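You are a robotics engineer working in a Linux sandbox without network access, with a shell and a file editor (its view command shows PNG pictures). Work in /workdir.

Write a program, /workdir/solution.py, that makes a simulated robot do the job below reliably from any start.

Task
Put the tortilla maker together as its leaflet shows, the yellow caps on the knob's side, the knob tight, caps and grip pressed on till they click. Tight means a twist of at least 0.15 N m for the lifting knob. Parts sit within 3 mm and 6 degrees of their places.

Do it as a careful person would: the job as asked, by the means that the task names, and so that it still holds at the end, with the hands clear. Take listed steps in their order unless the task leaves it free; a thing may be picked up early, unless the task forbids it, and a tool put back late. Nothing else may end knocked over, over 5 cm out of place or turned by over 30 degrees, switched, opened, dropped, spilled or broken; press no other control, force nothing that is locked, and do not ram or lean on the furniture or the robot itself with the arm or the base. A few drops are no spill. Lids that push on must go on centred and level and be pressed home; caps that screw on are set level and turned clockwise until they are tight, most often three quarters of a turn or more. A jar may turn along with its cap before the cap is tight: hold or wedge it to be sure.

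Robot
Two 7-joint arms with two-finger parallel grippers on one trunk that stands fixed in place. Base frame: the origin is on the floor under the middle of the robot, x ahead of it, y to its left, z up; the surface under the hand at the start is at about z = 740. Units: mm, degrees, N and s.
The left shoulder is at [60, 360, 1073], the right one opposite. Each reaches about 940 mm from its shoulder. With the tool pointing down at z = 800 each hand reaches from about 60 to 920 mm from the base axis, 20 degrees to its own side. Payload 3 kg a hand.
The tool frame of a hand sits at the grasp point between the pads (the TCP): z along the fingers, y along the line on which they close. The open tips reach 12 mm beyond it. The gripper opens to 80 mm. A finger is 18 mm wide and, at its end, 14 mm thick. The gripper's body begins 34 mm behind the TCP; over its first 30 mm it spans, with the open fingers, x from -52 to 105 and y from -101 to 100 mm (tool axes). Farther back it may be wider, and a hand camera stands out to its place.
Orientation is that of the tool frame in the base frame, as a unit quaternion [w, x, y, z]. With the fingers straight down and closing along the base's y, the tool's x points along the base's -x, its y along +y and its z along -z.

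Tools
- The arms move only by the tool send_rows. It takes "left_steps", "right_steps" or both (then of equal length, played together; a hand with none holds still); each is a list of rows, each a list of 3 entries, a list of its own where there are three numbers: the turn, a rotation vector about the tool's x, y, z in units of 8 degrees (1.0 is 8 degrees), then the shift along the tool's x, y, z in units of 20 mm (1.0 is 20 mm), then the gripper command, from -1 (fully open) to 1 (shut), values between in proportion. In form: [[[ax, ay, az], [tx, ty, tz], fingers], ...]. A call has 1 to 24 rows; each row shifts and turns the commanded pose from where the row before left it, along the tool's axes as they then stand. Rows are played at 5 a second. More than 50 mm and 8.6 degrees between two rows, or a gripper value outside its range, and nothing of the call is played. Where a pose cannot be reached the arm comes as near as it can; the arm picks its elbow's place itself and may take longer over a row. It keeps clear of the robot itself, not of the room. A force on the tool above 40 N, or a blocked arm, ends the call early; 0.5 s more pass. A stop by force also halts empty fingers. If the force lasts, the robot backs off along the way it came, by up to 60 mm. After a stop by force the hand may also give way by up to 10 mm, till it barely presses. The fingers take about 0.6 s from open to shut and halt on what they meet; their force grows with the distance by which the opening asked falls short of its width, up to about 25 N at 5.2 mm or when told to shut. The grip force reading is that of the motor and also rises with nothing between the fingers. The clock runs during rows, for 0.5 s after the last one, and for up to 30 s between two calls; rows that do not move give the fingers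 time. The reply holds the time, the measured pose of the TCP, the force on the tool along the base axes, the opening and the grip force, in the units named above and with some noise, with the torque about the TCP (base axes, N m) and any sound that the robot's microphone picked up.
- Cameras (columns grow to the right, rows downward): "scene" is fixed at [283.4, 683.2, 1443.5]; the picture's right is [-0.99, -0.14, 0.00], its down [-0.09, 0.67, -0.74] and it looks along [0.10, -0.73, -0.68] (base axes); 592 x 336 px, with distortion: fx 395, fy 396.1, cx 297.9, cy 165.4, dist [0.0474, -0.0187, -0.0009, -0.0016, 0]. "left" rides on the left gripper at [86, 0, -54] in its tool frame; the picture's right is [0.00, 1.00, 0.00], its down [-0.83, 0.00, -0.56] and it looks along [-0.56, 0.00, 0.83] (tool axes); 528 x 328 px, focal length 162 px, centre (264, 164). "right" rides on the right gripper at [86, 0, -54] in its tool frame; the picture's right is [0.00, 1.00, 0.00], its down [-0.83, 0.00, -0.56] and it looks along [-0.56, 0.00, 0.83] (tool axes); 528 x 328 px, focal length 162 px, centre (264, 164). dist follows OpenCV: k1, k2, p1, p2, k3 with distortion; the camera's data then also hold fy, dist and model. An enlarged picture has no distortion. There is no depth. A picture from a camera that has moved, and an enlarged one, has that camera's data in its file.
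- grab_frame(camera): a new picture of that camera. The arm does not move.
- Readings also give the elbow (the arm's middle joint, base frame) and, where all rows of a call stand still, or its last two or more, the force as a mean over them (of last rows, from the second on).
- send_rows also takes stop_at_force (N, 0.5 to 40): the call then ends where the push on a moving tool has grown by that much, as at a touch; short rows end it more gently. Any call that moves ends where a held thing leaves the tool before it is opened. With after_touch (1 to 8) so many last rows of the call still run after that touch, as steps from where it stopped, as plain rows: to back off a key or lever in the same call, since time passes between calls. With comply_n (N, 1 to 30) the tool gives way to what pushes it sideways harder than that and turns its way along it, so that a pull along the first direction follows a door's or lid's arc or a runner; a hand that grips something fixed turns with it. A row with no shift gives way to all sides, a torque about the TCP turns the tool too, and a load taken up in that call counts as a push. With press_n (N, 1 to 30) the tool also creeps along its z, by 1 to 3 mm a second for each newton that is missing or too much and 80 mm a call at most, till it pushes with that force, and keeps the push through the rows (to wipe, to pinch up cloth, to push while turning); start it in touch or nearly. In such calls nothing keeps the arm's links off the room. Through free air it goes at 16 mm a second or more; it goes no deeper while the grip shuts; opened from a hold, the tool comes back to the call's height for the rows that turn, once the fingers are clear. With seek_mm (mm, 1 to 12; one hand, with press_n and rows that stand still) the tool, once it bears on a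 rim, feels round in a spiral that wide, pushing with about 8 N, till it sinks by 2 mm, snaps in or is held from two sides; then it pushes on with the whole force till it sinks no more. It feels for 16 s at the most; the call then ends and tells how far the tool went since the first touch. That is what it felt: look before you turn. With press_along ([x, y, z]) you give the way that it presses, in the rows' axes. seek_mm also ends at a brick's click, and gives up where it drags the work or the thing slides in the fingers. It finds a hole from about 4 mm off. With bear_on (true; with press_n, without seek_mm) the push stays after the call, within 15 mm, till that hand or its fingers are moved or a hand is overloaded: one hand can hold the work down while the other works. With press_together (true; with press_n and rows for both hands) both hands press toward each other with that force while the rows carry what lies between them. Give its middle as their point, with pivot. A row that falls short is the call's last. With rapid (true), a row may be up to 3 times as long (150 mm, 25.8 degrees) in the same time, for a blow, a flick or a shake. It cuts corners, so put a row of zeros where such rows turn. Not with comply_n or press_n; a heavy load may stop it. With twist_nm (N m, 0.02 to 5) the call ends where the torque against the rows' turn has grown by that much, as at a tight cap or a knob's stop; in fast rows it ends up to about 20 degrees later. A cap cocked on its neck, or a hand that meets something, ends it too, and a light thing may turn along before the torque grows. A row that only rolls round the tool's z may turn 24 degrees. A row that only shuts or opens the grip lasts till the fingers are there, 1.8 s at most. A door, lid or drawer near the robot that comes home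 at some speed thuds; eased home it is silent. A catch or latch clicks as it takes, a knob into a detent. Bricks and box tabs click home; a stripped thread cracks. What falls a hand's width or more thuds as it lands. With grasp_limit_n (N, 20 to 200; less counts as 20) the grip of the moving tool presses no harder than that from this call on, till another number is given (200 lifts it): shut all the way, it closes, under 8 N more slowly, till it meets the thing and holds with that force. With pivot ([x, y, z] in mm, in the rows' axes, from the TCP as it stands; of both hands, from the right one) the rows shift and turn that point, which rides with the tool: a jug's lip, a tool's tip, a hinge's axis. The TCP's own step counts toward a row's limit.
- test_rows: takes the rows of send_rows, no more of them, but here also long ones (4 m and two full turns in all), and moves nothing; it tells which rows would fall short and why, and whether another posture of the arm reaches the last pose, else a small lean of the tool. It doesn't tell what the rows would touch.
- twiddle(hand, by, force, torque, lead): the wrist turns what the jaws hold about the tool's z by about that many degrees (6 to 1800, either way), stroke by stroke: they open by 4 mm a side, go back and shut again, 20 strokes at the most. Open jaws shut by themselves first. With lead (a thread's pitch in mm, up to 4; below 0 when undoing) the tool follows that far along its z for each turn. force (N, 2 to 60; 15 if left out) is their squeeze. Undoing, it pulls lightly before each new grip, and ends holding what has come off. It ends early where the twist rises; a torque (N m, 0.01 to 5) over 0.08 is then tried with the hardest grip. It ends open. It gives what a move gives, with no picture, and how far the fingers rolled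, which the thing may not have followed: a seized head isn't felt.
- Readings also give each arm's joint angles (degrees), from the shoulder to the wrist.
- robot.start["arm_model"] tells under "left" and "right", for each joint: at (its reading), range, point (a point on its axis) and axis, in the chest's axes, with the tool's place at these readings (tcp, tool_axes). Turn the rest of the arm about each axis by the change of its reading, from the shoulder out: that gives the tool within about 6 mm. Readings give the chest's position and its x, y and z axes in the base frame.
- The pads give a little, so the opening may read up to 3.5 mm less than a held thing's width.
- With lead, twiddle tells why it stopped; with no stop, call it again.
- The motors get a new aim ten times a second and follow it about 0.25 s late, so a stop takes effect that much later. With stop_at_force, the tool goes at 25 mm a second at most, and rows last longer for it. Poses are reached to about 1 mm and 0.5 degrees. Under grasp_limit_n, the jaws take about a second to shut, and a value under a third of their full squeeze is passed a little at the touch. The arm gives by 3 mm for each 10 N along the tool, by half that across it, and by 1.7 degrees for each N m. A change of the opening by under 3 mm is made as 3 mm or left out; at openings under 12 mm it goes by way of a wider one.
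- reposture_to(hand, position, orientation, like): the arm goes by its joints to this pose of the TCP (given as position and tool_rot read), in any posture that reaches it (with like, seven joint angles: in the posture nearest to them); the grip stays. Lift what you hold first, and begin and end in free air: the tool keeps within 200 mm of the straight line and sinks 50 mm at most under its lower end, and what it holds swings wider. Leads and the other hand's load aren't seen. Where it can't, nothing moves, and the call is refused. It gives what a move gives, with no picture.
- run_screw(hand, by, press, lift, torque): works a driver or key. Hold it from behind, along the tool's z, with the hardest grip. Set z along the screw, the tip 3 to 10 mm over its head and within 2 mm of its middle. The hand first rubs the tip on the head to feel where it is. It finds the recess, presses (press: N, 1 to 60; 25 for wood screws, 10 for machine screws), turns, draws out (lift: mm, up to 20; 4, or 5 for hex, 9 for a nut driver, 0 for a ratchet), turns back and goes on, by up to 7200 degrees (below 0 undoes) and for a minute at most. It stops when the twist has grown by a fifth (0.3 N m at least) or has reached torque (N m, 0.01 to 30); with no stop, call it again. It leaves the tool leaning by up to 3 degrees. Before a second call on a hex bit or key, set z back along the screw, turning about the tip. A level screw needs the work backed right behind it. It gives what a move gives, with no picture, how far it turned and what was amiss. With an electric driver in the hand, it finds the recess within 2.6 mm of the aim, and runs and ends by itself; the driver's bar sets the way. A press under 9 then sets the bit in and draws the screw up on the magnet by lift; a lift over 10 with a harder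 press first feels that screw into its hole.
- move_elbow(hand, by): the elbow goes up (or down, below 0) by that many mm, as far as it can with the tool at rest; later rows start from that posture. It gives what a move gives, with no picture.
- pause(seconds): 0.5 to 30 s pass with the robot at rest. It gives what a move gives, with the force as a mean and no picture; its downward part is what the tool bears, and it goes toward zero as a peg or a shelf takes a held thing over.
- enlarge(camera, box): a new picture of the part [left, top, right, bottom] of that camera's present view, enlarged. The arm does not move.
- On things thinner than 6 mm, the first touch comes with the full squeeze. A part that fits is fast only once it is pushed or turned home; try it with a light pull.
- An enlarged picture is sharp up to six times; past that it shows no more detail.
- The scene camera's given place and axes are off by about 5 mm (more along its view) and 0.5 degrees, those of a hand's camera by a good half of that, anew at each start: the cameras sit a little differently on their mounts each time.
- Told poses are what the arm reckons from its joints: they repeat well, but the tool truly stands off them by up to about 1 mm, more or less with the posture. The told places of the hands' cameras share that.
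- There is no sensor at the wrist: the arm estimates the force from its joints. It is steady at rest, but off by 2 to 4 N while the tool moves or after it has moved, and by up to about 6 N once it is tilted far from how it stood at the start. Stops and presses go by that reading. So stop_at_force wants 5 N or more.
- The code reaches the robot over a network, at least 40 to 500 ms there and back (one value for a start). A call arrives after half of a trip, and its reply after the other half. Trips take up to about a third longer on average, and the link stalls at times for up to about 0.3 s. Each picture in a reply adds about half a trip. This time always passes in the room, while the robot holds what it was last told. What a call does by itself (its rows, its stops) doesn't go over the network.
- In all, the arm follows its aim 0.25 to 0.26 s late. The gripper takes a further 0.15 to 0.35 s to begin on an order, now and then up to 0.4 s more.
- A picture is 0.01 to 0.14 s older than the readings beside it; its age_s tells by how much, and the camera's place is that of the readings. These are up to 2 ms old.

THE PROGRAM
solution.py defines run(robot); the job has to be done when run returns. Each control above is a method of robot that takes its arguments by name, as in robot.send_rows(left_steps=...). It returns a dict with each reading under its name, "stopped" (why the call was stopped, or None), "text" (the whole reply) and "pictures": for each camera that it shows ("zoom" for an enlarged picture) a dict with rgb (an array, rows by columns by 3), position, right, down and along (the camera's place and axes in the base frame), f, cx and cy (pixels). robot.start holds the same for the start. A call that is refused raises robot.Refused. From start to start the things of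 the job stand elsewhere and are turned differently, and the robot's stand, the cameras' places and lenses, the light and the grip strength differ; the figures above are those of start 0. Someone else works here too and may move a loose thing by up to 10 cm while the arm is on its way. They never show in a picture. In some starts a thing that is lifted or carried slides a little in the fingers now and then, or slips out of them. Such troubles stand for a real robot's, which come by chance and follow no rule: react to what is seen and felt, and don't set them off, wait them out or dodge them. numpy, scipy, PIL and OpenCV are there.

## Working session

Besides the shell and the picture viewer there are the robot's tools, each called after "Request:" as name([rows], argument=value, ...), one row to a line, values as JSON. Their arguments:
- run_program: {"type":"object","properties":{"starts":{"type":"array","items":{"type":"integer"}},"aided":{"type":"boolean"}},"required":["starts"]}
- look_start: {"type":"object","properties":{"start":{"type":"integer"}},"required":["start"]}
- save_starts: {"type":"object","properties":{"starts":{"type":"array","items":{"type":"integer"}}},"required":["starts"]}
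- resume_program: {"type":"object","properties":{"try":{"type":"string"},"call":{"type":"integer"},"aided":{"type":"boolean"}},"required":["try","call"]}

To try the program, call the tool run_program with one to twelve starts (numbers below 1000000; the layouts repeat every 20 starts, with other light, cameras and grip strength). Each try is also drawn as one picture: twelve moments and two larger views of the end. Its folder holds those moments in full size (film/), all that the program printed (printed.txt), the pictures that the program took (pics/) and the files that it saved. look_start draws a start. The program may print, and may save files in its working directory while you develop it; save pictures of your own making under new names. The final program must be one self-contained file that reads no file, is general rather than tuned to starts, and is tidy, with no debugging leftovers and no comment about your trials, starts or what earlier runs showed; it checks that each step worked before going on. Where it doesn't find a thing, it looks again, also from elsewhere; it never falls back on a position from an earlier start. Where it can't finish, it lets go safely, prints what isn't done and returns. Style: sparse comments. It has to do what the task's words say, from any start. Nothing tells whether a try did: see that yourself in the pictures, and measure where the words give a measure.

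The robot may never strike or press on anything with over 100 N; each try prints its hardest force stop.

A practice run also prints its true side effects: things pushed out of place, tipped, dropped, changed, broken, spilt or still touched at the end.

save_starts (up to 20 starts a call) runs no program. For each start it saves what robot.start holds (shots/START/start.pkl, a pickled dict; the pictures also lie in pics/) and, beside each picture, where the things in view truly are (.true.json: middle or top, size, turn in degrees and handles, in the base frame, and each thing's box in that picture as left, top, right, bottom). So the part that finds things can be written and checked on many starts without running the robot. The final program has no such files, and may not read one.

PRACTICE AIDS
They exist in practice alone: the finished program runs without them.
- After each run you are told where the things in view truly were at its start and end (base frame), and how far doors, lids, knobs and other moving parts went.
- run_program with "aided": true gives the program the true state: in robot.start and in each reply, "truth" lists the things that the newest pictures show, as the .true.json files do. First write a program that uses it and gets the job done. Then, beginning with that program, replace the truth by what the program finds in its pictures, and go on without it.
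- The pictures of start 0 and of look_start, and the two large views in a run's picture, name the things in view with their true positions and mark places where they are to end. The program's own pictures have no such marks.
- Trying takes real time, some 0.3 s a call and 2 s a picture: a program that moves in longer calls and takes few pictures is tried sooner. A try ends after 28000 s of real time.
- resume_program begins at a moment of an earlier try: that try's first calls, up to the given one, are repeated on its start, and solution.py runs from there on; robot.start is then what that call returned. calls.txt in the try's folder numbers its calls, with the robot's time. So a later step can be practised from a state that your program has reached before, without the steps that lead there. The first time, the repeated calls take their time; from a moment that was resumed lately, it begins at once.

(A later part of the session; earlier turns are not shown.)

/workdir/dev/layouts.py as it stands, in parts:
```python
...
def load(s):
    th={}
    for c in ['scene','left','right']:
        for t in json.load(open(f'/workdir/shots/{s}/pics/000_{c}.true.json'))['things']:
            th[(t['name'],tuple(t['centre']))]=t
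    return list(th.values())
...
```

```bash
mkdir -p /workdir/src; cd /workdir; cat > src/a_geom.py <<'E'
"""Assembles the tortilla maker with two arms, guided by the hand cameras and by touch."""
import itertools

import cv2
import numpy as np
from scipy.spatial.transform import Rotation

TABLE = 740.0
X, Y, Z = np.eye(3)
HANDS = ("left", "right")
SIDE = {"left": 1, "right": -1}
OTHER = {"left": "right", "right": "left"}


class Failed(Exception):
    """A step did not work."""


# ---------------------------------------------------------------- poses

def shift(*p):
    T = np.eye(4)
    T[:3, 3] = p[0] if len(p) == 1 else p
    return T


def turn(axis, degrees):
    T = np.eye(4)
    T[:3, :3] = cv2.Rodrigues(np.radians(degrees) * np.asarray(axis, float))[0]
    return T


def motion(v):
    """Pose from three shifts (mm) and a rotation vector (degrees)."""
    T = turn(v[3:6], 1.0)
    T[:3, 3] = v[:3]
    return T


def inv(T):
    out = np.eye(4)
    out[:3, :3] = T[:3, :3].T
    out[:3, 3] = -T[:3, 3] @ T[:3, :3]
    return out


def apply(T, points):
    return np.asarray(points, float) @ T[:3, :3].T + T[:3, 3]


def unit(v):
    return v / np.maximum(np.linalg.norm(v, axis=-1, keepdims=True), 1e-9)


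def rotvec(T):
    return Rotation.from_matrix(T[:3, :3]).as_rotvec(degrees=True)


def angle(A, B):
    return float(np.degrees(np.arccos(np.clip((np.sum(A[:3, :3] * B[:3, :3]) - 1) / 2, -1, 1))))


def distance(A, B):
    return float(np.linalg.norm(A[:3, 3] - B[:3, 3]))


def heading(v):
    return float(np.degrees(np.arctan2(v[1], v[0])))


def lean(a, b):
    return float(np.degrees(np.arccos(np.clip(unit(a) @ unit(b), -1, 1))))


E
cat > src/b_shape.py <<'E'
# ---------------------------------------------------------------- shapes

class Shape:
    """A rigid body as convex solids plus the edges that a camera can see on it."""

    def __init__(self, step=3.0):
        self.step = step
        self.edges = np.zeros((0, 15))  # point, tangent, two face normals, radius, dark side, weight
        self.solids = []
        self.skin = np.zeros((0, 3))

    def add(self, points, tangents, n1, n2, radius=0.0, dark=0, weight=1.0):
        cols = [np.broadcast_to(a, points.shape) for a in (points, tangents, n1, n2, (radius, dark, weight))]
        self.edges = np.vstack([self.edges, np.hstack(cols)])
        return self

    def line(self, a, b, n1, n2, radius=0.0, dark=0, weight=1.0):
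        a, b = np.array(a, float), np.array(b, float)
        count = max(1, round(np.linalg.norm(b - a) / self.step) - 1)
        points = a + np.outer((np.arange(count) + 1) / (count + 1), b - a)
        return self.add(points, unit(b - a), n1, n2, radius, dark, weight)

    def block(self, lo, hi, spacing=9.0):
        lo, hi = np.minimum(lo, hi), np.maximum(lo, hi)
        self.solids.append(np.c_[np.vstack([np.eye(3), -np.eye(3)]), np.r_[-hi, lo]])
        axes = [np.linspace(a, b, int(np.ceil((b - a) / spacing)) + 1) for a, b in zip(lo, hi)]
        grid = np.stack(np.meshgrid(*axes), -1).reshape(-1, 3)
        self.skin = np.vstack([self.skin, grid[((grid == lo) | (grid == hi)).any(1)]])
        return self

    def box(self, lo, hi, radius=0.0, skip=()):
        """A block with its edges, but for those of the faces whose normals are in skip."""
        middle, half = np.add(lo, hi) / 2, np.subtract(hi, lo) / 2
        for k, s, t in itertools.product(range(3), (-1, 1), (-1, 1)):
            along, n1, n2 = np.eye(3)[k], s * np.eye(3)[k - 1], t * np.eye(3)[k - 2]
            if not any(max(n1 @ n, n2 @ n) > 0.5 for n in skip):
                c = middle + (n1 + n2) * (half - radius)
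                self.line(c - along * half, c + along * half, n1, n2, radius)
        return self.block(lo, hi)

    def recess(self, x0, y0, x1, y1, z, weight=1.0):
        corners = np.array([(x0, y0, z), (x1, y0, z), (x1, y1, z), (x0, y1, z)], float)
        for a, b in zip(corners, np.roll(corners, -1, 0)):
            self.line(a, b, Z, Z, dark=1, weight=weight)
        return self

    def circle(self, centre, normal, radius, hole=False, weight=1.0):
        count = max(16, round(2 * np.pi * radius / self.step))
        a = (np.arange(count) + 0.5) * 2 * np.pi / count
        u = np.roll(normal, 1)
        out = np.outer(np.cos(a), u) + np.outer(np.sin(a), np.cross(normal, u))
        return self.add(np.array(centre) + radius * out, np.cross(normal, out), normal,
                        normal if hole else out, dark=int(hole), weight=weight)

    def rod(self, foot, axis, length, radius, rims=(True, True)):
        foot = np.array(foot, float)
        ends = (foot, foot + axis * length)
        self.line(*ends, 0 * X, 0 * X, radius).line(*ends[::-1], 0 * X, 0 * X, radius)
        for end, sign, shown in zip(ends, (-1, 1), rims):
            if shown:
                self.circle(end, sign * axis, radius)
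        a = np.arange(12) * np.pi / 6
        u = np.roll(axis, 1)
        out = np.outer(np.cos(a), u) + np.outer(np.sin(a), np.cross(axis, u))
        self.solids.append(np.c_[np.vstack([out, axis, -axis]),
                                 np.r_[-out @ foot - 0.97 * radius, -axis @ ends[1], axis @ foot]])
        rings = [foot + axis * s + radius * out for s in np.linspace(0, length, int(length / 9) + 2)]
        self.skin = np.vstack([self.skin] + rings)
        return self

    def placed(self, T):
        back = inv(T)
        return [planes @ back for planes in self.solids]

    def seen_from(self, eye):
        """Rows of the edges that face the eye, and their points on the outline."""
        point, tangent, n1, n2 = (self.edges[:, k:k + 3] for k in (0, 3, 6, 9))
        view = unit(eye - point)
        f1, f2 = np.sum(n1 * view, 1), np.sum(n2 * view, 1)
        curved = ~n1.any(1)
        across = unit(np.cross(tangent, view))
        across *= np.where(curved | (np.sum(across * (n1 + n2), 1) > 0), 1, -1)[:, None]
        out = np.where((np.minimum(f1, f2) > 0.02)[:, None], unit(n1 + n2), across)
        point = point + out * self.edges[:, 12:13]
        rows = np.flatnonzero((curved | (np.maximum(f1, f2) > 0.12)) & (np.abs(np.sum(tangent * view, 1)) < 0.97))
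        rows = rows[~hidden(point[rows], eye, self.solids, -0.5)]
        return rows, point[rows]


def hidden(points, eye, solids, margin=0.0):
    """Which points have one of the solids between them and the eye."""
    out = np.zeros(len(points), bool)
    for planes in solids:
        a = points @ planes[:, :3].T + planes[:, 3] - margin
        b = planes[:, :3] @ eye + planes[:, 3] - margin
        t = a / np.where(a == b, 1e-9, a - b)
        enter = np.where(a > 0, np.where(b > 0, 2, t), 0).max(1)
        leave = np.where((a <= 0) & (b > 0), t, 1).min(1)
        out |= enter < leave
    return out


def clearances(points, solids):
    out = np.full(len(points), 1e3)
    for planes in solids:
        out = np.minimum(out, (planes[:, :3] @ points.T + planes[:, 3:]).max(0))
    return out


E
cat > src/d_vision.py <<'E'
# ---------------------------------------------------------------- pictures and edge fits

MOUNT = np.array([[0, -0.8264, -0.563, 86], [1, 0, 0, 0], [0, -0.563, 0.8264, -54], [0, 0, 0, 1]])


class Lens:
    """How a hand camera truly sits, against its told place and against the tool."""

    def __init__(self):
        self.fix = np.eye(4)
        self.scale = 1.0


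class View:
    def __init__(self, picture, lens, screens=()):
        self.told = shift(picture["position"])
        axes = np.stack([picture["right"], picture["down"], picture["along"]], 1)
        self.told[:3, :3] = Rotation.from_matrix(axes).as_matrix()
        self.lens = lens
        self.screens = list(screens)
        self.f = picture["f"]
        self.centre = np.array([picture["cx"], picture["cy"]]) - 0.5
        self.rgb = np.asarray(picture["rgb"])
        self.log = cv2.GaussianBlur(np.log(self.rgb.astype(np.float32) + 25), (0, 0), 0.7)

    @property
    def pose(self):
        return self.told @ self.lens.fix

    def project(self, points):
        p = apply(inv(self.pose), points)
        return p[..., :2] / np.maximum(p[..., 2:], 1) * self.f * self.lens.scale + self.centre

    def inside(self, uv, margin=2):
        return ((uv >= margin) & (uv <= np.array(self.rgb.shape[1::-1]) - 1 - margin)).all(-1)

    def outline(self, shape, T, screens=()):
        """Rows and body-frame points of the shape's edges that show in this picture."""
        eye = self.pose[:3, 3]
        rows, points = shape.seen_from(apply(inv(T), eye))
        world = apply(T, points)
        keep = self.inside(self.project(world), 4)
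        keep[keep] = ~hidden(world[keep], eye, self.screens + list(screens))
        return rows[keep], points[keep]

    def trace(self, shape, T, reach, screens=()):
        """Finds, across each visible edge and up to reach mm from it, the nearest strong step."""
        rows, points = self.outline(shape, T, screens)
        if not len(rows):
            return None
        edges = shape.edges[rows]
        world = apply(T, points)
        uv = self.project(world)
        run = self.project(apply(T, points + 0.1 * edges[:, 3:6])) - uv
        normal = unit(run)[:, ::-1] * (-1, 1)
        size = apply(inv(self.pose), world)[:, 2] / self.f
        width = np.maximum(reach / size, 1.5)
        pitch = max(0.5, np.median(width) / 24)
        steps = np.arange(-int(width.max() / pitch) - 4, int(width.max() / pitch) + 5) * pitch
        spread = np.linspace(-10, 10, 5) * np.clip(size, 0.6, 2)[:, None]
        grid = uv[:, None, None] + spread[:, :, None, None] * run[:, None, None] + steps[:, None] * normal[:, None, None]
        strips = cv2.remap(self.log, grid.reshape(len(rows), -1, 2).astype(np.float32), None, cv2.INTER_LINEAR,
                           borderMode=cv2.BORDER_REPLICATE).reshape(len(rows), 5, -1, 3).mean(1)
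        k = max(1, round(1 / pitch))
        slope, steps = strips[:, 2 * k:] - strips[:, :-2 * k], steps[k:-k]
        light = slope.mean(2)
        strength = np.sqrt(light ** 2 + 2 * ((slope - light[..., None]) ** 2).sum(2))
        strength[edges[:, 13:14] * light < 0] *= 0.25
        left, mid, right = strength[:, :-2], strength[:, 1:-1], strength[:, 2:]
        worth = np.sqrt(mid) * (mid >= left) * (mid > right) * np.exp(-(steps[1:-1] / width[:, None]) ** 2)
        pick = np.arange(len(rows)), worth.argmax(1)
        left, mid, right = left[pick], mid[pick], right[pick]
        offset = steps[1:-1][pick[1]] + pitch * np.clip((right - left) / (4 * mid - 2 * left - 2 * right + 1e-9), -1, 1)
        sure = np.clip((mid - 0.025) / 0.075, 0, 1) * (worth.max(1) > 0.03)
        return {"view": self, "rows": rows, "points": points, "normal": normal, "size": size, "sure": sure,
                "weight": edges[:, 14], "found": uv + offset[:, None] * normal, "offset": offset, "width": width}


def misses(traces, T):
    """Distances, in pixels, from the shape's edges to the steps that were found."""
    return np.concatenate([np.sum((t["view"].project(apply(T, t["points"])) - t["found"]) * t["normal"], 1)
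                           for t in traces])


def gather(traces, key):
    return np.concatenate([t[key] for t in traces])


def robust_step(residual, x, sigma, traces, rounds=4):
    """Gauss-Newton step with outliers faded out and a prior of spread sigma about zero."""
    r0 = residual(x)
    free = np.flatnonzero(sigma)
    J = np.stack([(residual(x + 1e-3 * np.eye(len(x))[k]) - r0) / 1e-3 for k in free], 1)
    trust = gather(traces, "sure") * gather(traces, "weight")
    width = gather(traces, "width")
    prior = np.diag(1 / sigma[free] ** 2)
    dx = np.zeros(len(free))
    for scale in np.linspace(0.7, 0.3, rounds):
        w = trust / (1 + ((r0 + J @ dx) / (scale * width)) ** 2) ** 2 / np.maximum(1, width / 3) ** 2
        dx = -np.linalg.solve(J.T @ (J * w[:, None]) + prior, J.T @ (w * r0) + prior @ x[free])
    x = x.copy()
    x[free] += dx
    return x


def trace_all(views, shape, T, reach, screens=()):
    return [t for t in (v.trace(shape, T, reach, screens) for v in views) if t]


def support(views, shape, T, screens=(), tolerance=0.6):
    """The share of the shape's visible edges that the pictures bear out."""
    traces = trace_all(views, shape, T, 1.5 * tolerance, screens)
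    if not traces or len(gather(traces, "rows")) < 8:
        return 0.0
    close = np.abs(gather(traces, "offset")) < np.maximum(tolerance / gather(traces, "size"), 1.0)
    return float(np.average(close * gather(traces, "sure"), weights=gather(traces, "weight")))


def fit(views, shape, T, sigma, reaches=(4, 2, 1, 0.5), screens=(), axes=None):
    """Moves the shape onto its edges. sigma is its freedom along and about the axes (default: the base's)."""
    axes = shift(apply(T, shape.skin.mean(0))) if axes is None else axes
    rest = inv(axes) @ T
    x = np.zeros(6)
    for reach in reaches:
        traces = trace_all(views, shape, axes @ motion(x) @ rest, reach, screens)
        if traces:
            x = robust_step(lambda v: misses(traces, axes @ motion(v) @ rest), x, np.array(sigma, float), traces)
    T = axes @ motion(x) @ rest
    return T, support(views, shape, T, screens, max(0.6, 0.6 * reaches[-1]))


E
cat > dev/common.py <<'E'
import glob,pickle,sys,json,os
sys.path.insert(0,'/workdir/dev')
exec(''.join(open(f).read() for f in sorted(glob.glob('/workdir/src/*.py'))))
np.set_printoptions(precision=2,suppress=True,linewidth=200)
def toolpose(st,h):
    q=st[h+'_tool_rot']; T=shift(st[h+'_position']); T[:3,:3]=Rotation.from_quat([*q[1:],q[0]]).as_matrix(); return T
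def draw(v,items,screens=(),k=1):
    im=cv2.resize(v.rgb[:,:,::-1],None,fx=k,fy=k).copy()
    for shape,T in items:
        t=v.trace(shape,T,0.9,screens)
        if not t: continue
        uv=(v.project(apply(T,t['points']))+0.5)*k-0.5
        ok=(np.abs(t['offset'])<np.maximum(0.6/t['size'],1))&(t['sure']>0.3)
        for p,o in zip(uv,ok): cv2.circle(im,tuple(int(round(a*16)) for a in p),16,(0,255,0) if o else (255,0,255),-1,cv2.LINE_AA,4)
    return im[::-1,::-1].copy()
def sheet(ims,name='a',cols=3):
    ims=list(ims)
    while len(ims)%cols: ims.append(np.zeros_like(ims[0]))
    cv2.imwrite(f'/workdir/view/{name}.png',np.vstack([np.hstack(ims[i:i+cols]) for i in range(0,len(ims),cols)]))
E
cat > dev/t2.py <<'E'
from common import *
def base(d):
    mx,my,wx,wy,pk,r=d
    s=Shape(4).box((-85,-125,0),(85,125,24),r,skip=[-Z])
    for a in(-1,1):
        for b in(-1,1): s.recess(a*mx-wx,b*my-wy,a*mx+wx,b*my+wy,24)
    s.recess(-pk,-pk,pk,pk,24,0.01)
    return s
out={}
for st in (0,4,13):
  sh=pickle.load(open(f'runs/006_start{st}/shots.pkl','rb'))
  tr=[t for s in sh for t in s['truth'] if t['name']=='tortilla maker base'][0]
  for h in HANDS:
    lens=Lens(); S=[s for s in sh if s['cam']==h]
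    views=[View(s['pic'],lens) for s in S[15:]]
    T0=shift(tr['centre'][0],tr['centre'][1],740)@turn(Z,tr['yaw'])
    shp=base([26,103,7.3,11.3,71,0.0])
    x=np.zeros(13); sig=np.array([5,5,5,1,1,3, 5,5,8,1,1,1,3.])
    def setx(x):
        lens.fix=motion(x[6:12]); lens.scale=1+x[12]/100; return T0@motion(x[:6])
    for reach in (12,12,8,6,4,2,1,0.7,0.7):
        tr_=trace_all(views,shp,setx(x),reach)
        x=robust_step(lambda v:misses(tr_,setx(v)),x,sig,tr_)
    T=setx(x); r=misses(tr_,T)*gather(tr_,'size')
    print(st,h,x,'med',np.median(np.abs(r)).round(3),support(views,shp,T))
    M=np.mean([np.r_[(inv(MOUNT)@inv(toolpose(s['st'],h))@v.told)[:3,3],rotvec(inv(MOUNT)@inv(toolpose(s['st'],h))@v.told)] for s,v in zip(S[15:],views)],0)
    Ms=np.std([np.r_[(inv(MOUNT)@inv(toolpose(s['st'],h))@v.told)[:3,3],rotvec(inv(MOUNT)@inv(toolpose(s['st'],h))@v.told)] for s,v in zip(S[15:],views)],0)
    print('   told mount',M,Ms)
    out[st,h]=(lens.fix,lens.scale,T,MOUNT@motion(M))
    if st==0:
      for i in range(0,len(views),3):
        Ti,sc=fit(views[i:i+3],shp,T,[3,3,3,1,1,1],(2,1,.5,.5)); D=inv(T)@Ti; print('    ',D[:3,3],rotvec(D),round(sc,2))
      sheet([draw(v,[(shp,T)]) for v in views[3:9]])
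pickle.dump(out,open('dev/cal.pkl','wb'))
E
time python3 dev/t2.py
```

```text
0 left [ 0.26  0.24 -0.19  0.06 -0.14 -0.16 -0.97  1.97 -1.31 -0.15 -0.04  0.02  0.51] med 0.135 0.9553462557406718
   told mount [ 0.44 -0.38 -1.69  0.01 -0.03 -0.02] [0.18 0.2  0.24 0.08 0.11 0.07]
     [0.06 0.08 0.19] [-0.    0.09  0.01] 0.95
     [0.03 0.07 0.01] [-0.01  0.12 -0.01] 0.97
     [ 0.01  0.1  -0.2 ] [-0.    0.02 -0.01] 0.96
     [-0.22  0.07  0.28] [-0.09  0.1   0.  ] 0.97
     [-0.2   0.01  0.06] [-0.11  0.07 -0.02] 0.95
     [-0.21 -0.25  0.32] [0.01 0.04 0.01] 0.93
     [ 0.18 -0.08 -0.15] [0.03 0.08 0.02] 0.94
     [ 0.   -0.04 -0.04] [-0.    0.11  0.  ] 0.96
     [-0.35 -0.15  0.21] [ 0.03  0.08 -0.  ] 0.97
0 right [ 0.06  0.01 -0.69  0.11 -0.17  0.31 -1.44 -1.76  9.12 -0.19  0.26 -0.35 -0.17] med 0.151 0.9542748922612693
   told mount [ 1.15  0.48 -0.2   0.07 -0.03 -0.01] [0.15 0.18 0.09 0.09 0.08 0.04]
     [0.07 0.09 0.09] [-0.06  0.04  0.  ] 0.94
     [ 0.01 -0.1   0.15] [-0.06 -0.05 -0.02] 0.96
     [0.07 0.16 0.2 ] [-0.04  0.03  0.05] 0.93
     [-0.05 -0.05  0.08] [-0.03 -0.05 -0.02] 0.98
     [0.33 0.02 0.14] [-0.01  0.08 -0.01] 0.96
     [-0.15 -0.04 -0.21] [ 0.09  0.11 -0.03] 0.97
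     [ 0.01 -0.16  0.01] [-0.02  0.14 -0.  ] 0.95
     [-0.11  0.04 -0.2 ] [-0.01  0.06 -0.01] 0.96
     [-0.22 -0.03 -0.28] [ 0.04 -0.02 -0.02] 0.97
4 left [-0.58  0.26 -0.4  -0.08  0.1   0.15 -1.43  0.92  1.68 -0.21  0.05 -0.23 -0.01] med 0.136 0.9503677428056382
   told mount [ 0.58 -0.42 -1.71  0.07 -0.02  0.06] [0.22 0.2  0.19 0.08 0.06 0.05]
4 right [-0.46  1.14  1.05 -0.01  0.12 -0.02 -0.01 -0.89  1.67  0.06 -0.37  0.21  0.06] med 0.136 0.9568372886462688
   told mount [ 1.09  0.52 -0.29  0.04 -0.01  0.02] [0.17 0.11 0.11 0.06 0.05 0.05]
13 left [-1.02  0.61 -0.4  -0.01  0.07  0.04 -4.58  1.25  2.54  0.24 -0.19 -0.35  0.23] med 0.161 0.952813505534349
   told mount [ 0.56 -0.45 -1.67  0.04 -0.01  0.  ] [0.18 0.11 0.12 0.04 0.06 0.04]
13 right [-0.41  0.14  0.17  0.02  0.03 -0.45  0.58 -0.24  4.09 -0.29  0.25  0.21 -0.25] med 0.103 0.9769736294166294
   told mount [ 1.05  0.38 -0.25  0.    0.04  0.01] [0.16 0.19 0.15 0.03 0.04 0.04]
real	0m5.654s
user	0m5.590s
sys	0m0.270s
```

View /workdir/view/a.png

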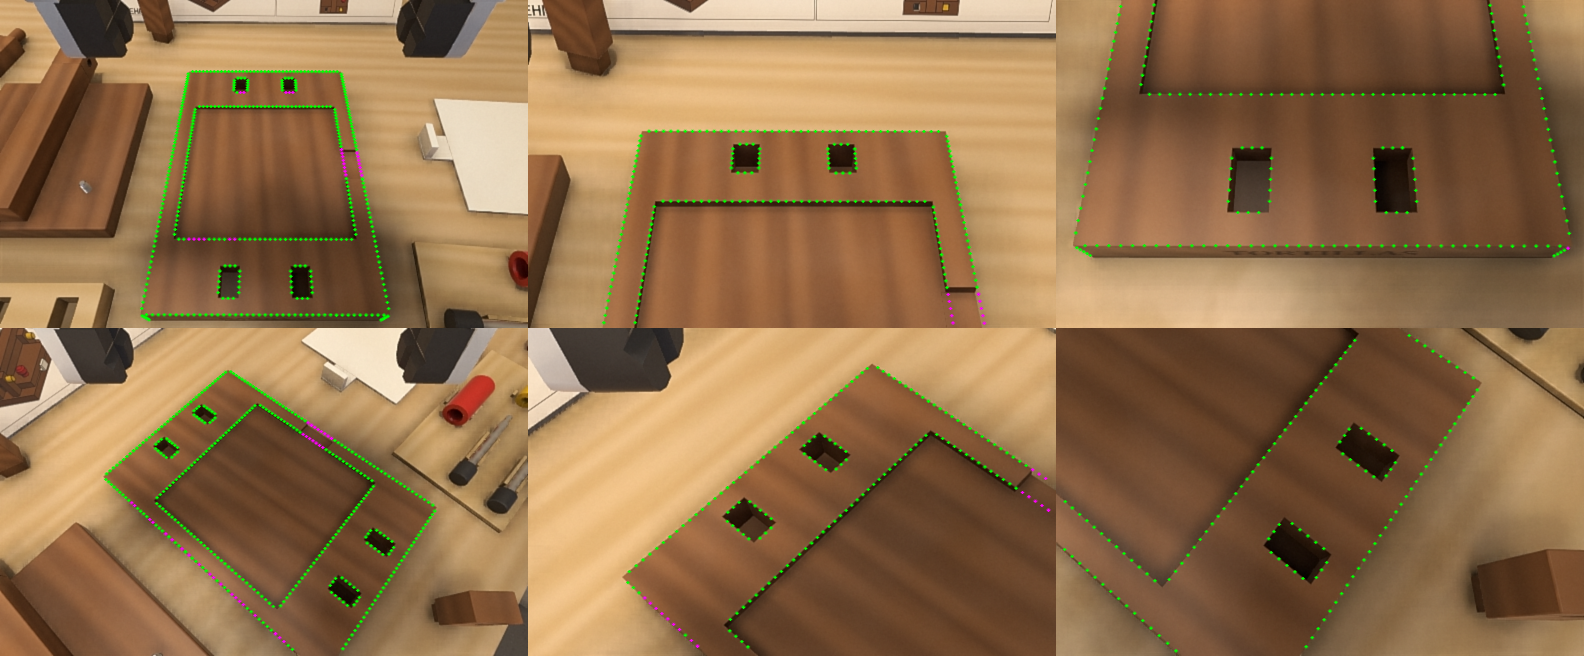

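```bash
cd /workdir; cat > dev/t3.py <<'E'
from common import *
cal=pickle.load(open('dev/cal.pkl','rb'))
def ray(v,u,w):
    d=np.r_[((np.array([527-u,327-w]))-v.centre)/v.f/v.lens.scale,1]; return v.pose[:3,3],v.pose[:3,:3]@d
def tri(rays):
    A=0;b=0
    for o,d in rays:
        d=unit(d);P=np.eye(3)-np.outer(d,d);A=A+P;b=b+P@o
    return np.linalg.solve(A,b)
D={}
for (st,h),(fix,sc,T,M) in cal.items():
    sh=[s for s in pickle.load(open(f'runs/006_start{st}/shots.pkl','rb')) if s['cam']==h][:15]
    lens=Lens(); lens.fix=fix; lens.scale=sc
    vs=[]
    for s in sh:
        v=View(s['pic'],lens); v.told=M.copy(); v.gap=s['st'][h+'_finger_gap']; vs.append(v)
    D[st,h]=vs
if __name__=='__main__':
  vs=D[0,'right']
  for n,a,b in (('A',(148,74),(206,74)),('B',(243,236),(248,237)),('C',(187,235),(193,235)),('D',(87,73),(145,74)),('E',(352,237),(348,238))):
    rs=[]
    for v,p in ((vs[0],a),(vs[6],b)):
        o,d=ray(v,*p); rs.append((o-Y*v.gap/2,d))
    print(n,tri(rs))
  def fingers(d,gap):
    s=Shape(0.7)
    for sg,e in ((1,d[:5]),(-1,d[5:])):
        xa,ya,yb,zb,xb=e
        g=gap/2
        A=(xa,sg*(g+ya),-7);B=(xb,sg*(g+yb),10); B2=(xb,sg*(g+7),zb);E=(xb,sg*(g+1.5),zb)
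        s.line(A,B,X,X,dark=-sg).line(B2,E,X,X,dark=-sg)
    return s
  from scipy.optimize import least_squares
  d=np.array([8.8,9.0,8.8,12,8.8]*2)
  keys=list(D)
  x=np.r_[d,np.zeros(6*len(keys))]
  def setx(x):
    for i,k in enumerate(keys): D[k][0].lens.fix=inv(MOUNT)@motion(x[10+6*i:16+6*i])@MOUNT@cal[k][0]
  for reach in (1.5,1,.5,.3,.3):
    setx(x)
    TR=[(v,v.trace(fingers(x[:10],v.gap),np.eye(4),reach)) for k in keys for j,v in enumerate(D[k][:9]) if j%3<2]
    def res(x):
        setx(x); o=[]; c={}
        for v,t in TR:
            if v.gap not in c: c[v.gap]=fingers(x[:10],v.gap).edges[:,:3]
            o.append(np.sum((v.project(c[v.gap][t['rows']])-t['found'])*t['normal'],1)*t['sure'])
        return np.r_[np.concatenate(o),x[10:]/np.tile([.3,.3,.3,.08,.08,.08],len(keys))*.3]
    x=least_squares(res,x,loss='cauchy',f_scale=1,max_nfev=6).x
  print(x[:10].round(3)); print(x[10:].reshape(-1,6)); print(np.percentile(np.abs(res(x)),[50,90,99]))
  sheet([draw(v,[(fingers(x[:10],v.gap),np.eye(4))]) for v in (D[4,'left'][0],D[4,'left'][1],D[13,'right'][6])])
E
time python3 dev/t3.py
```

```text
A [ 8.84  9.44 -4.96]
B [ 8.24  9.33 10.67]
C [ 8.46 14.27 10.36]
D [ 8.83 14.21 -4.97]
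E [ 5.94  0.54 12.48]
[ 8.94  9.37  9.43 11.9   8.81  9.11  9.27  9.32 12.06  8.99]
[[-0.65  0.05 -0.1   0.18  0.14 -0.13]
 [ 0.28 -0.21  0.07 -0.37 -0.02  0.28]
 [ 0.08  0.03 -0.06  0.21 -0.03 -0.02]
 [-0.16  0.09 -0.07 -0.13  0.   -0.07]
 [-0.06  0.04  0.17  0.1  -0.03  0.21]
 [ 0.37  0.01 -0.   -0.1  -0.07 -0.09]]
[0.11 0.38 1.1 ]
real	0m2.250s
user	0m3.059s
sys	0m0.271s
```

View /workdir/view/a.png

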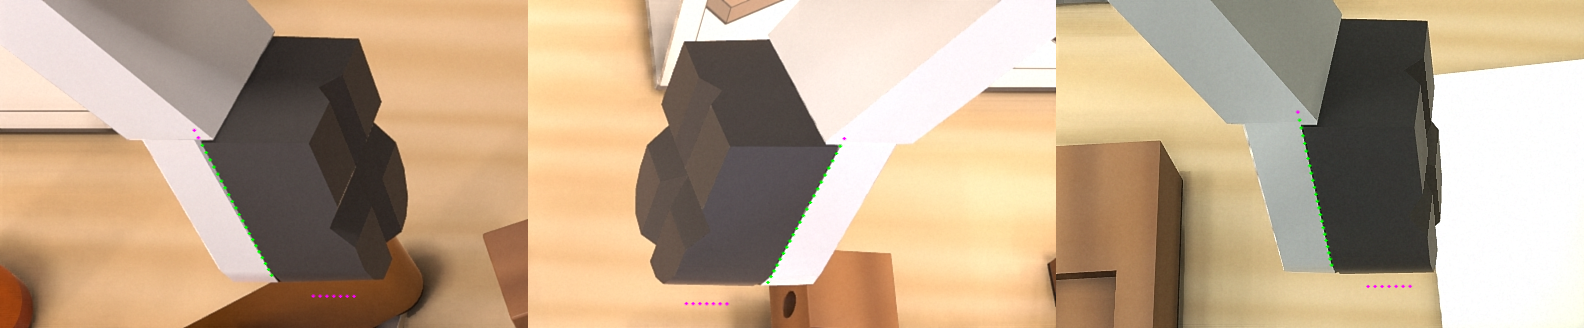

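```bash
cd /workdir; cat > dev/t4.py <<'E'
from t3 import *
def fingers(d,gap):
    s=Shape(0.7)
    for sg,e in ((1,d[:7]),(-1,d[7:])):
        ya,yb,zb,zt,yc,yd,xa=e
        g=gap/2
        s.line((xa,sg*(g+ya),-4),(xa,sg*(g+yb),9),X,X,dark=-sg).line((8.8,sg*(g+8.1),zb),(8.8,sg*(g+1.8),zb),X,X,dark=-sg)
        s.line((-8.8,sg*(g+1.5),zt),(-8.8,sg*(g+7.8),zt),X,X,dark=-sg).line((-7,sg*(g+yc),-5),(7,sg*(g+yd),-5),X,X,dark=-sg)
    return s
from scipy.optimize import least_squares
d=np.array([9.35,9.35,10.3,-5,8.5,8.5,8.8]*2)
keys=list(D);N=14
x=np.r_[d,np.zeros(7*len(keys))]
def setx(x):
    for i,k in enumerate(keys): D[k][0].lens.fix=cal[k][0]@motion(x[N+7*i:N+6+7*i]); D[k][0].lens.scale=cal[k][1]+x[N+6+7*i]/100
for reach in (1.5,1,.5,.3,.3):
    setx(x)
    TR=[(v,v.trace(fingers(x[:N],v.gap),np.eye(4),reach)) for k in keys for j,v in enumerate(D[k][:9])]
    def res(x):
        setx(x); o=[]; c={}
        for v,t in TR:
            if v.gap not in c: c[v.gap]=fingers(x[:N],v.gap).edges[:,:3]
            o.append(np.sum((v.project(c[v.gap][t['rows']])-t['found'])*t['normal'],1)*t['sure'])
        return np.r_[np.concatenate(o),x[N:]/np.tile([.3,.3,.3,.08,.08,.08,.1],len(keys))*.3]
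    x=least_squares(res,x,loss='cauchy',f_scale=1,max_nfev=8).x
print(x[:N].round(3)); print(x[N:].reshape(-1,7)); print(np.percentile(np.abs(res(x)),[50,90,99])); print([D[k][0].lens.scale for k in keys])
sheet([draw(v,[(fingers(x[:N],v.gap),np.eye(4))]) for v in (D[4,'left'][0],D[4,'left'][1],D[13,'right'][6])])
E
time python3 dev/t4.py
```

```text
[ 9.37  9.38 10.86 -4.3   7.91  7.95  9.14  9.32  9.35 10.87 -4.3   7.94  7.95  9.29]
[[-0.21 -0.67  1.63  0.    0.06 -0.16  0.04]
 [ 0.05 -0.59  0.07  0.03 -0.    0.36 -0.2 ]
 [-0.03 -0.58  0.26  0.06 -0.02 -0.05  0.06]
 [-0.01 -0.63  1.08  0.2   0.01 -0.1  -0.01]
 [ 0.24 -0.74  0.7   0.04 -0.09  0.16  0.09]
 [-0.02 -0.26 -0.3   0.29 -0.04 -0.13  0.04]]
[0.23 0.52 1.1 ]
[np.float64(1.0055636368717034), np.float64(0.9963322882546738), np.float64(1.0005193564819839), np.float64(1.0005403714478818), np.float64(1.003227469041291), np.float64(0.9978783468700587)]
real	0m5.905s
user	0m8.179s
sys	0m0.304s
```

```bash
cd /workdir; python3 - <<'E'
import re
p='src/d_vision.py'; s=open(p).read()
s=s.replace("self.log = cv2.GaussianBlur(np.log(self.rgb.astype(np.float32) + 25), (0, 0), 0.7)","self.smooth = cv2.GaussianBlur(self.rgb.astype(np.float32), (0, 0), 0.7)")
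s=s.replace("cv2.remap(self.log,","cv2.remap(self.smooth,")
s=s.replace("        k = max(1, round(1 / pitch))\n","        strips /= strips.mean(1, keepdims=True) + 25\n        k = max(1, round(1 / pitch))\n")
open(p,'w').write(s)
E
cat > dev/t5.py <<'E'
from common import *
from scipy.optimize import least_squares
cal=pickle.load(open('dev/cal.pkl','rb'))
def base(d):
    mx,my,wx,wy,pk,r,hx,hy=d
    s=Shape(4.1).box((-hx,-hy,0),(hx,hy,24),r,skip=[-Z])
    for a in(-1,1):
        for b in(-1,1): s.recess(a*mx-wx,b*my-wy,a*mx+wx,b*my+wy,24)
    s.recess(-pk,-pk,pk,pk,24,0.01)
    return s
def fingers(d,gap):
    s=Shape(0.7)
    for sg in (1,-1):
        ya,yb,zb,zt,yc,yd,xa=d
        g=gap/2
        s.line((xa,sg*(g+ya),-4),(xa,sg*(g+yb),9),X,X,dark=-sg).line((8.8,sg*(g+8.1),zb),(8.8,sg*(g+1.8),zb),X,X,dark=-sg)
        s.line((-8.8,sg*(g+1.5),zt),(-8.8,sg*(g+7.8),zt),X,X,dark=-sg).line((-7,sg*(g+yc),-5),(7,sg*(g+yd),-5),X,X,dark=-sg)
    return s
G=[]
for (st,h),(fix,sc,T,M) in cal.items():
    sh=[s for s in pickle.load(open(f'runs/006_start{st}/shots.pkl','rb')) if s['cam']==h]
    lens=Lens(); vs=[View(s['pic'],lens) for s in sh]
    for v,s in zip(vs[:15],sh): v.told=M.copy(); v.gap=s['st'][h+'_finger_gap']
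    G.append((lens,vs[:9],vs[15:],fix,T))
    for v in vs: v.t0=v.told.copy()
df=np.array([9.35,9.35,10.5,-4.7,8.1,8.1,8.8]); db=np.array([26,103,7.3,11.3,71,0,85,125.])
shared=np.r_[df,db]; NS=len(shared); ssig=np.r_[np.ones(7),1,1,1,1,1,1e-4,1e-4,1e-4]
NL=13+54; loc=np.zeros((len(G),NL)); lsig=np.r_[5,5,5,1,1,1,float(sys.argv[1]),3,3,0.4,.1,.1,1,np.tile([.2,.2,.2,.04,.04,.04],9)]
def setx(g,x):
    lens,fv,bv,fix,T=g; lens.fix=fix@motion(x[:6]); lens.scale=1+x[6]/100
    for j,v in enumerate(bv): v.told=v.t0@motion(x[13+6*(j//3):19+6*(j//3)])
    return T@motion(x[7:13])
for reach in (2,1,.6,.4):
    H=np.zeros((NS+NL*len(G),)*2); b=np.zeros(len(H)); rs=[]
    for i,g in enumerate(G):
        T=setx(g,loc[i])
        TF=[v.trace(fingers(shared[:7],v.gap),np.eye(4),reach*.6) for v in g[1]]
        b0=base(shared[7:]); TB=trace_all(g[2],b0,T,reach*1.5)
        cache={}
        def res(z):
            T=setx(g,z[NS:]); key=z[:NS].tobytes()
            if key not in cache: cache[key]=({t['view'].gap:fingers(z[:7],t['view'].gap).edges[:,:3] for t in TF},base(z[7:NS]).edges[:,:3]-b0.edges[:,:3])
            c,e=cache[key]
            o=[np.sum((t['view'].project(c[t['view'].gap][t['rows']])-t['found'])*t['normal'],1)*t['sure'] for t in TF]
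            o+=[np.sum((t['view'].project(apply(T,t['points']+e[t['rows']]))-t['found'])*t['normal'],1)*t['sure'] for t in TB]
            return np.concatenate(o)
        z=np.r_[shared,loc[i]]; r=res(z); J=np.stack([(res(z+1e-4*e)-r)/1e-4 for e in np.eye(len(z))],1)
        w=1/(1+(r/(2*reach))**2)**2
        idx=np.r_[np.arange(NS),NS+NL*i+np.arange(NL)]
        H[np.ix_(idx,idx)]+=J.T@(J*w[:,None]); b[idx]+=J.T@(w*r); rs.append(np.median(np.abs(r)))
    sg=np.r_[ssig,np.tile(lsig,len(G))]; cur=np.r_[shared-np.r_[df,db],loc.ravel()]
    dx=-np.linalg.solve(H+np.diag(1/sg**2),b+cur/sg**2); shared+=dx[:NS]; loc+=dx[NS:].reshape(loc.shape)
print(np.round(rs,2)); print(list(shared.round(3))); print(loc[:,:13]); print(loc[:,13:].reshape(-1,6).std(0))
print(list(cal))
pickle.dump({k:(g[0].fix,1,setx(g,x),cal[k][3]) for k,g,x in zip(cal,G,loc)},open('dev/cal2.pkl','wb'))
E
python3 dev/t5.py 1 | sed 's/np.float64//g'; python3 dev/t5.py 0.001| sed 's/np.float64//g'
```

```text
[0.11 0.12 0.11 0.12 0.11 0.1 ]
[(9.353), (9.369), (10.325), (-4.694), (7.966), (7.963), (8.506), (26.0), (102.99), (7.188), (11.173), (71.013), (-0.0), (85.0), (125.0)]
[[-0.21  0.09  2.7   0.05  0.06 -0.18 -0.3  -0.07  0.01 -0.24 -0.01  0.06  0.19]
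 [ 0.07 -0.03  0.42 -0.   -0.02  0.33 -0.27 -0.06 -0.   -0.09 -0.07  0.06 -0.32]
 [-0.12 -0.06  0.96  0.01  0.02 -0.07 -0.24  0.07  0.01 -0.23  0.03 -0.01  0.09]
 [-0.04 -0.32  1.84  0.01  0.02 -0.14 -0.26  0.04  0.03 -0.87  0.04 -0.02  0.13]
 [ 0.15 -0.19  1.58 -0.   -0.04  0.13 -0.19  0.09 -0.06 -0.24 -0.02 -0.02 -0.15]
 [-0.16 -0.15  0.26 -0.    0.02 -0.18 -0.21 -0.01  0.06 -0.39  0.01 -0.03  0.19]]
[0.07 0.1  0.16 0.02 0.01 0.01]
[(0, 'left'), (0, 'right'), (4, 'left'), (4, 'right'), (13, 'left'), (13, 'right')]
[0.11 0.12 0.12 0.12 0.11 0.09]
[(9.358), (9.364), (10.548), (-4.559), (7.973), (7.976), (8.792), (25.999), (102.988), (7.189), (11.174), (71.01), (0.0), (85.0), (125.0)]
[[-0.21 -0.17  2.25  0.02  0.06 -0.17 -0.   -0.05  0.02 -0.66 -0.02  0.07  0.18]
 [ 0.07 -0.3   0.05 -0.03 -0.02  0.33 -0.   -0.08 -0.   -0.48 -0.06  0.06 -0.32]
 [-0.12 -0.33  0.59 -0.02  0.02 -0.07 -0.    0.08  0.01 -0.57  0.03 -0.02  0.09]
 [-0.04 -0.6   1.47 -0.02  0.02 -0.14 -0.    0.03  0.04 -1.24  0.04 -0.02  0.13]
 [ 0.14 -0.47  1.27 -0.03 -0.04  0.12 -0.    0.09 -0.07 -0.47 -0.01 -0.03 -0.15]
 [-0.17 -0.43 -0.07 -0.03  0.02 -0.18 -0.   -0.01  0.06 -0.66  0.02 -0.02  0.19]]
[0.06 0.12 0.17 0.02 0.01 0.01]
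[(0, 'left'), (0, 'right'), (4, 'left'), (4, 'right'), (13, 'left'), (13, 'right')]
```

```bash
cd /workdir; cat > dev/dims.py <<'E'
from common import *
def dimfit(views,build,d0,T0,sig=(3,3,.3,0,0,3),ds=2.0,reaches=(3,2,1.5,1,.7,.5,.4)):
    d0=np.array(d0,float)+0.0013; z=np.zeros(6+len(d0)); sg=np.r_[sig,np.broadcast_to(ds,len(d0))]
    C=shift(T0[:3,3]); pose=lambda z:C@motion(z[:6])@inv(C)@T0
    for reach in reaches:
        s0=build(d0+z[6:]); TB=trace_all(views,s0,pose(z),reach)
        def res(v):
            s=build(d0+v[6:]); T=pose(v); o=[]
            for t in TB:
                e0=s0.edges[t['rows']];e=s.edges[t['rows']]
                p=e[:,:3]+unit(t['points']-e0[:,:3])*np.sign(e0[:,12:13])*e[:,12:13]
                o.append(np.sum((t['view'].project(apply(T,p))-t['found'])*t['normal'],1))
            return np.concatenate(o)
        z=robust_step(res,z,sg,TB)
    T=pose(z); s=build(d0+z[6:]); print(build.__name__,d0+z[6:],'pose',z[:6],'sup',round(support(views,s,T),2))
    return s,T
E
cat > dev/t6.py <<'E'
from dims import *
cal=pickle.load(open('dev/cal2.pkl','rb'))
L={}
for h in HANDS: L[h]=Lens(); L[h].fix=cal[0,h][0]
sh=pickle.load(open('runs/005_start0/shots.pkl','rb'))
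V=[View(s['pic'],L[s['cam']]) for s in sh]
sh2=pickle.load(open('runs/006_start0/shots.pkl','rb'))
V2={h:[View(s['pic'],L[h]) for s in sh2 if s['cam']==h][15:] for h in HANDS}
z0=739.2
def at(x,y,yaw,z=z0): return shift(x,y,z)@turn(Z,yaw)
def plate(d):
    y0,y1,h,H,w,hy,hz,hr,r,b0,sx,sy,sz,sr=d
    s=Shape(2.1).box((-80,y0,0),(80,y1,h),r,skip=[-Z]).box((-w,b0,h),(w,102.5,H),r)
    for k in(-1,1): s.circle((k*w,hy,hz),k*X,hr,True)
    return s.circle((sx,sy,sz),Z,sr)
P=dimfit(V[23:28]+V[31:]+V2['left'],plate,[-102.5,69.5,21,45,15,87.5,33,4.5,.8,-99,55,-67,33,3],at(496,143,-90))
def lever(d):
    L,hy,hr,pr,r,w,h,e=d
    s=Shape(2.1).box((-w,-133.5,0),(w,L,h),r,skip=[-Z]).rod((0,L,11),Y,e-L,pr,(False,True))
    for k in(-1,1): s.circle((k*w,hy,11),k*X,hr,True)
    return s
Lv=dimfit(V[23:28]+V[31:]+V2['left'],lever,[115,-118.5,4.5,7,.8,15,22,133.5],at(542,279,-100))
def mk(H):
  def post(d):
    tx,ty,th,hz,hr,r,w,l=d
    s=Shape(1.5).box((-w,-l,th),(w,l,H),r).box((-tx,-ty,0),(tx,ty,th),0,skip=[Z,-Z])
    for k in(-1,1): s.circle((k*w,0,H-hz),k*X,hr,True)
    return s
  return post
S=dimfit([V[30],V[31],V[36]],mk(66),[7,11,16,15,4.5,.8,10,15],at(302,307,173))
Tl=dimfit([V[31],V[33]]+V2['left'],mk(90),[7,11,16,15,4.5,.8,10,15],at(672,70,-20))
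T2=dimfit([V[28],V[29],V[31]]+V2['left'],mk(90),[7,11,16,15,4.5,.8,10,15],at(257,96,-10))
S2=dimfit(V2['left'],mk(66),[7,11,16,15,4.5,.8,10,15],at(275,-84,129))
def liner(d):
    t,x0,x1,w,w2,H,a=d
    return Shape(2.1).box((-a,-a,0),(a,a,t),0,skip=[-Z]).box((70,-w,0),(x1,w,t),0,skip=[-Z,-X]).box((x0,-w2,t),(x1,w2,H),.6,skip=[-Z])
Li=dimfit([V[i] for i in(0,3,4,5,11,16,17,22)]+V2['right'],liner,[3,92,98,15,15,22,70],at(485,-307,86)@shift(-14,0,0))
def pin(d):
    h,a,b,r1,r2,c=d
    return Shape(1.5).rod((c,0,0),X,h-c,9).rod((h,0,0),X,a-h,r1,(False,True)).rod((a,0,0),X,b-a,r2,(False,True))
RV=[V[i] for i in(6,7,8,9,10,11,12,13,14,15,17,18,19,20,21)]
Pn=dimfit(RV,pin,[18,91,101,4,3,1],at(283,-242,-95,754.3)@shift(-51.5,0,0),(3,3,2,0,0,3))
Pn=dimfit(RV,pin,[18,91,101,4,3,1],at(323,-245,-95,754.3)@shift(-51.5,0,0),(3,3,2,0,0,3))
def cap(d):
    L,r,hr=d
    return Shape(1.5).rod((0,0,0),X,L,r).circle((0,0,0),-X,hr,True)
C=dimfit(RV,cap,[17,9,3.5],at(274,-332,-95,754.3)@shift(-9,0,0),(3,3,2,0,0,3))
def grip(d):
    L,r,hr,r2,L2=d
    return Shape(1.5).rod((0,0,0),X,L,r).circle((0,0,0),-X,hr,True).circle((L2,0,0),X,r2)
G=dimfit(RV,grip,[54,13,8,9,60],at(361,-287,-95,758.3)@shift(-30,0,0),(3,3,2,0,0,3))
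def knob(d):
    r0,h0,h1,h2,r2,r=d
    return Shape(1.5).rod((0,0,0),Z,h0,r0,(True,False)).rod((0,0,h1),Z,h2-h1,r).circle((0,0,28),Z,r2)
K=dimfit(RV,knob,[10,10,14,24,9,14],at(332,-429,0),(3,3,.3,0,0,0))
sheet([draw(V[33],[P,Tl]),draw(V[36],[S]),draw(V[35],[Lv]),draw(V[20],[G,C,Pn]),draw(V[21],[K]),draw(V[16],[Li])])
E
time python3 dev/t6.py
```

```text
plate [-101.55   70.55   20.33   45.27   14.79   87.73   33.83    4.5     1.19  -96.44   54.76  -65.69   31.57    2.06] pose [-0.48 -0.26 -0.02  0.    0.    0.01] sup 0.79
lever [ 115.01 -118.47    4.48    6.96    0.19   14.81   21.97  132.35] pose [ 0.67 -0.42  0.39  0.    0.   -0.13] sup 0.88
post [ 6.73 11.13 15.85 16.87  4.6   1.07  9.9  15.09] pose [ 0.77 -0.13  0.15  0.    0.    0.21] sup 0.95
post [ 6.89 11.03 16.93 16.8   4.46 -0.78  9.58 14.25] pose [ 0.55 -0.33  0.14  0.    0.    0.44] sup 0.77
post [ 7.45 11.22 14.38 18.36  4.78  1.38  9.89 15.34] pose [-0.38  0.11  0.16  0.    0.    0.53] sup 0.85
post [ 7.05 11.04 16.58 16.67  4.56  0.09  9.87 14.78] pose [ 0.56  0.06 -0.38  0.    0.    0.16] sup 0.88
liner [ 4.07 91.04 98.09 14.91 14.67 21.98 69.89] pose [-0.36 -0.24  0.02  0.    0.   -0.14] sup 0.87
pin [ 18.23  90.4  101.08   4.02   2.79   1.17] pose [-0.34  0.28  0.03  0.    0.    0.26] sup 0.87
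pin [ 18.3   90.48 101.16   4.21   2.64   1.04] pose [-0.58  0.08  0.02  0.    0.    0.2 ] sup 0.85
cap [17.55  8.82  3.87] pose [0.18 0.11 0.22 0.   0.   0.56] sup 0.89
grip [53.99 12.97  8.09  8.69 59.94] pose [-0.5   0.09  0.16  0.    0.    0.19] sup 0.93
knob [ 9.81 10.   13.   23.98  8.97 13.95] pose [-0.69  0.8   0.95  0.    0.    0.  ] sup 0.86
real	0m4.465s
user	0m5.157s
sys	0m0.209s
```

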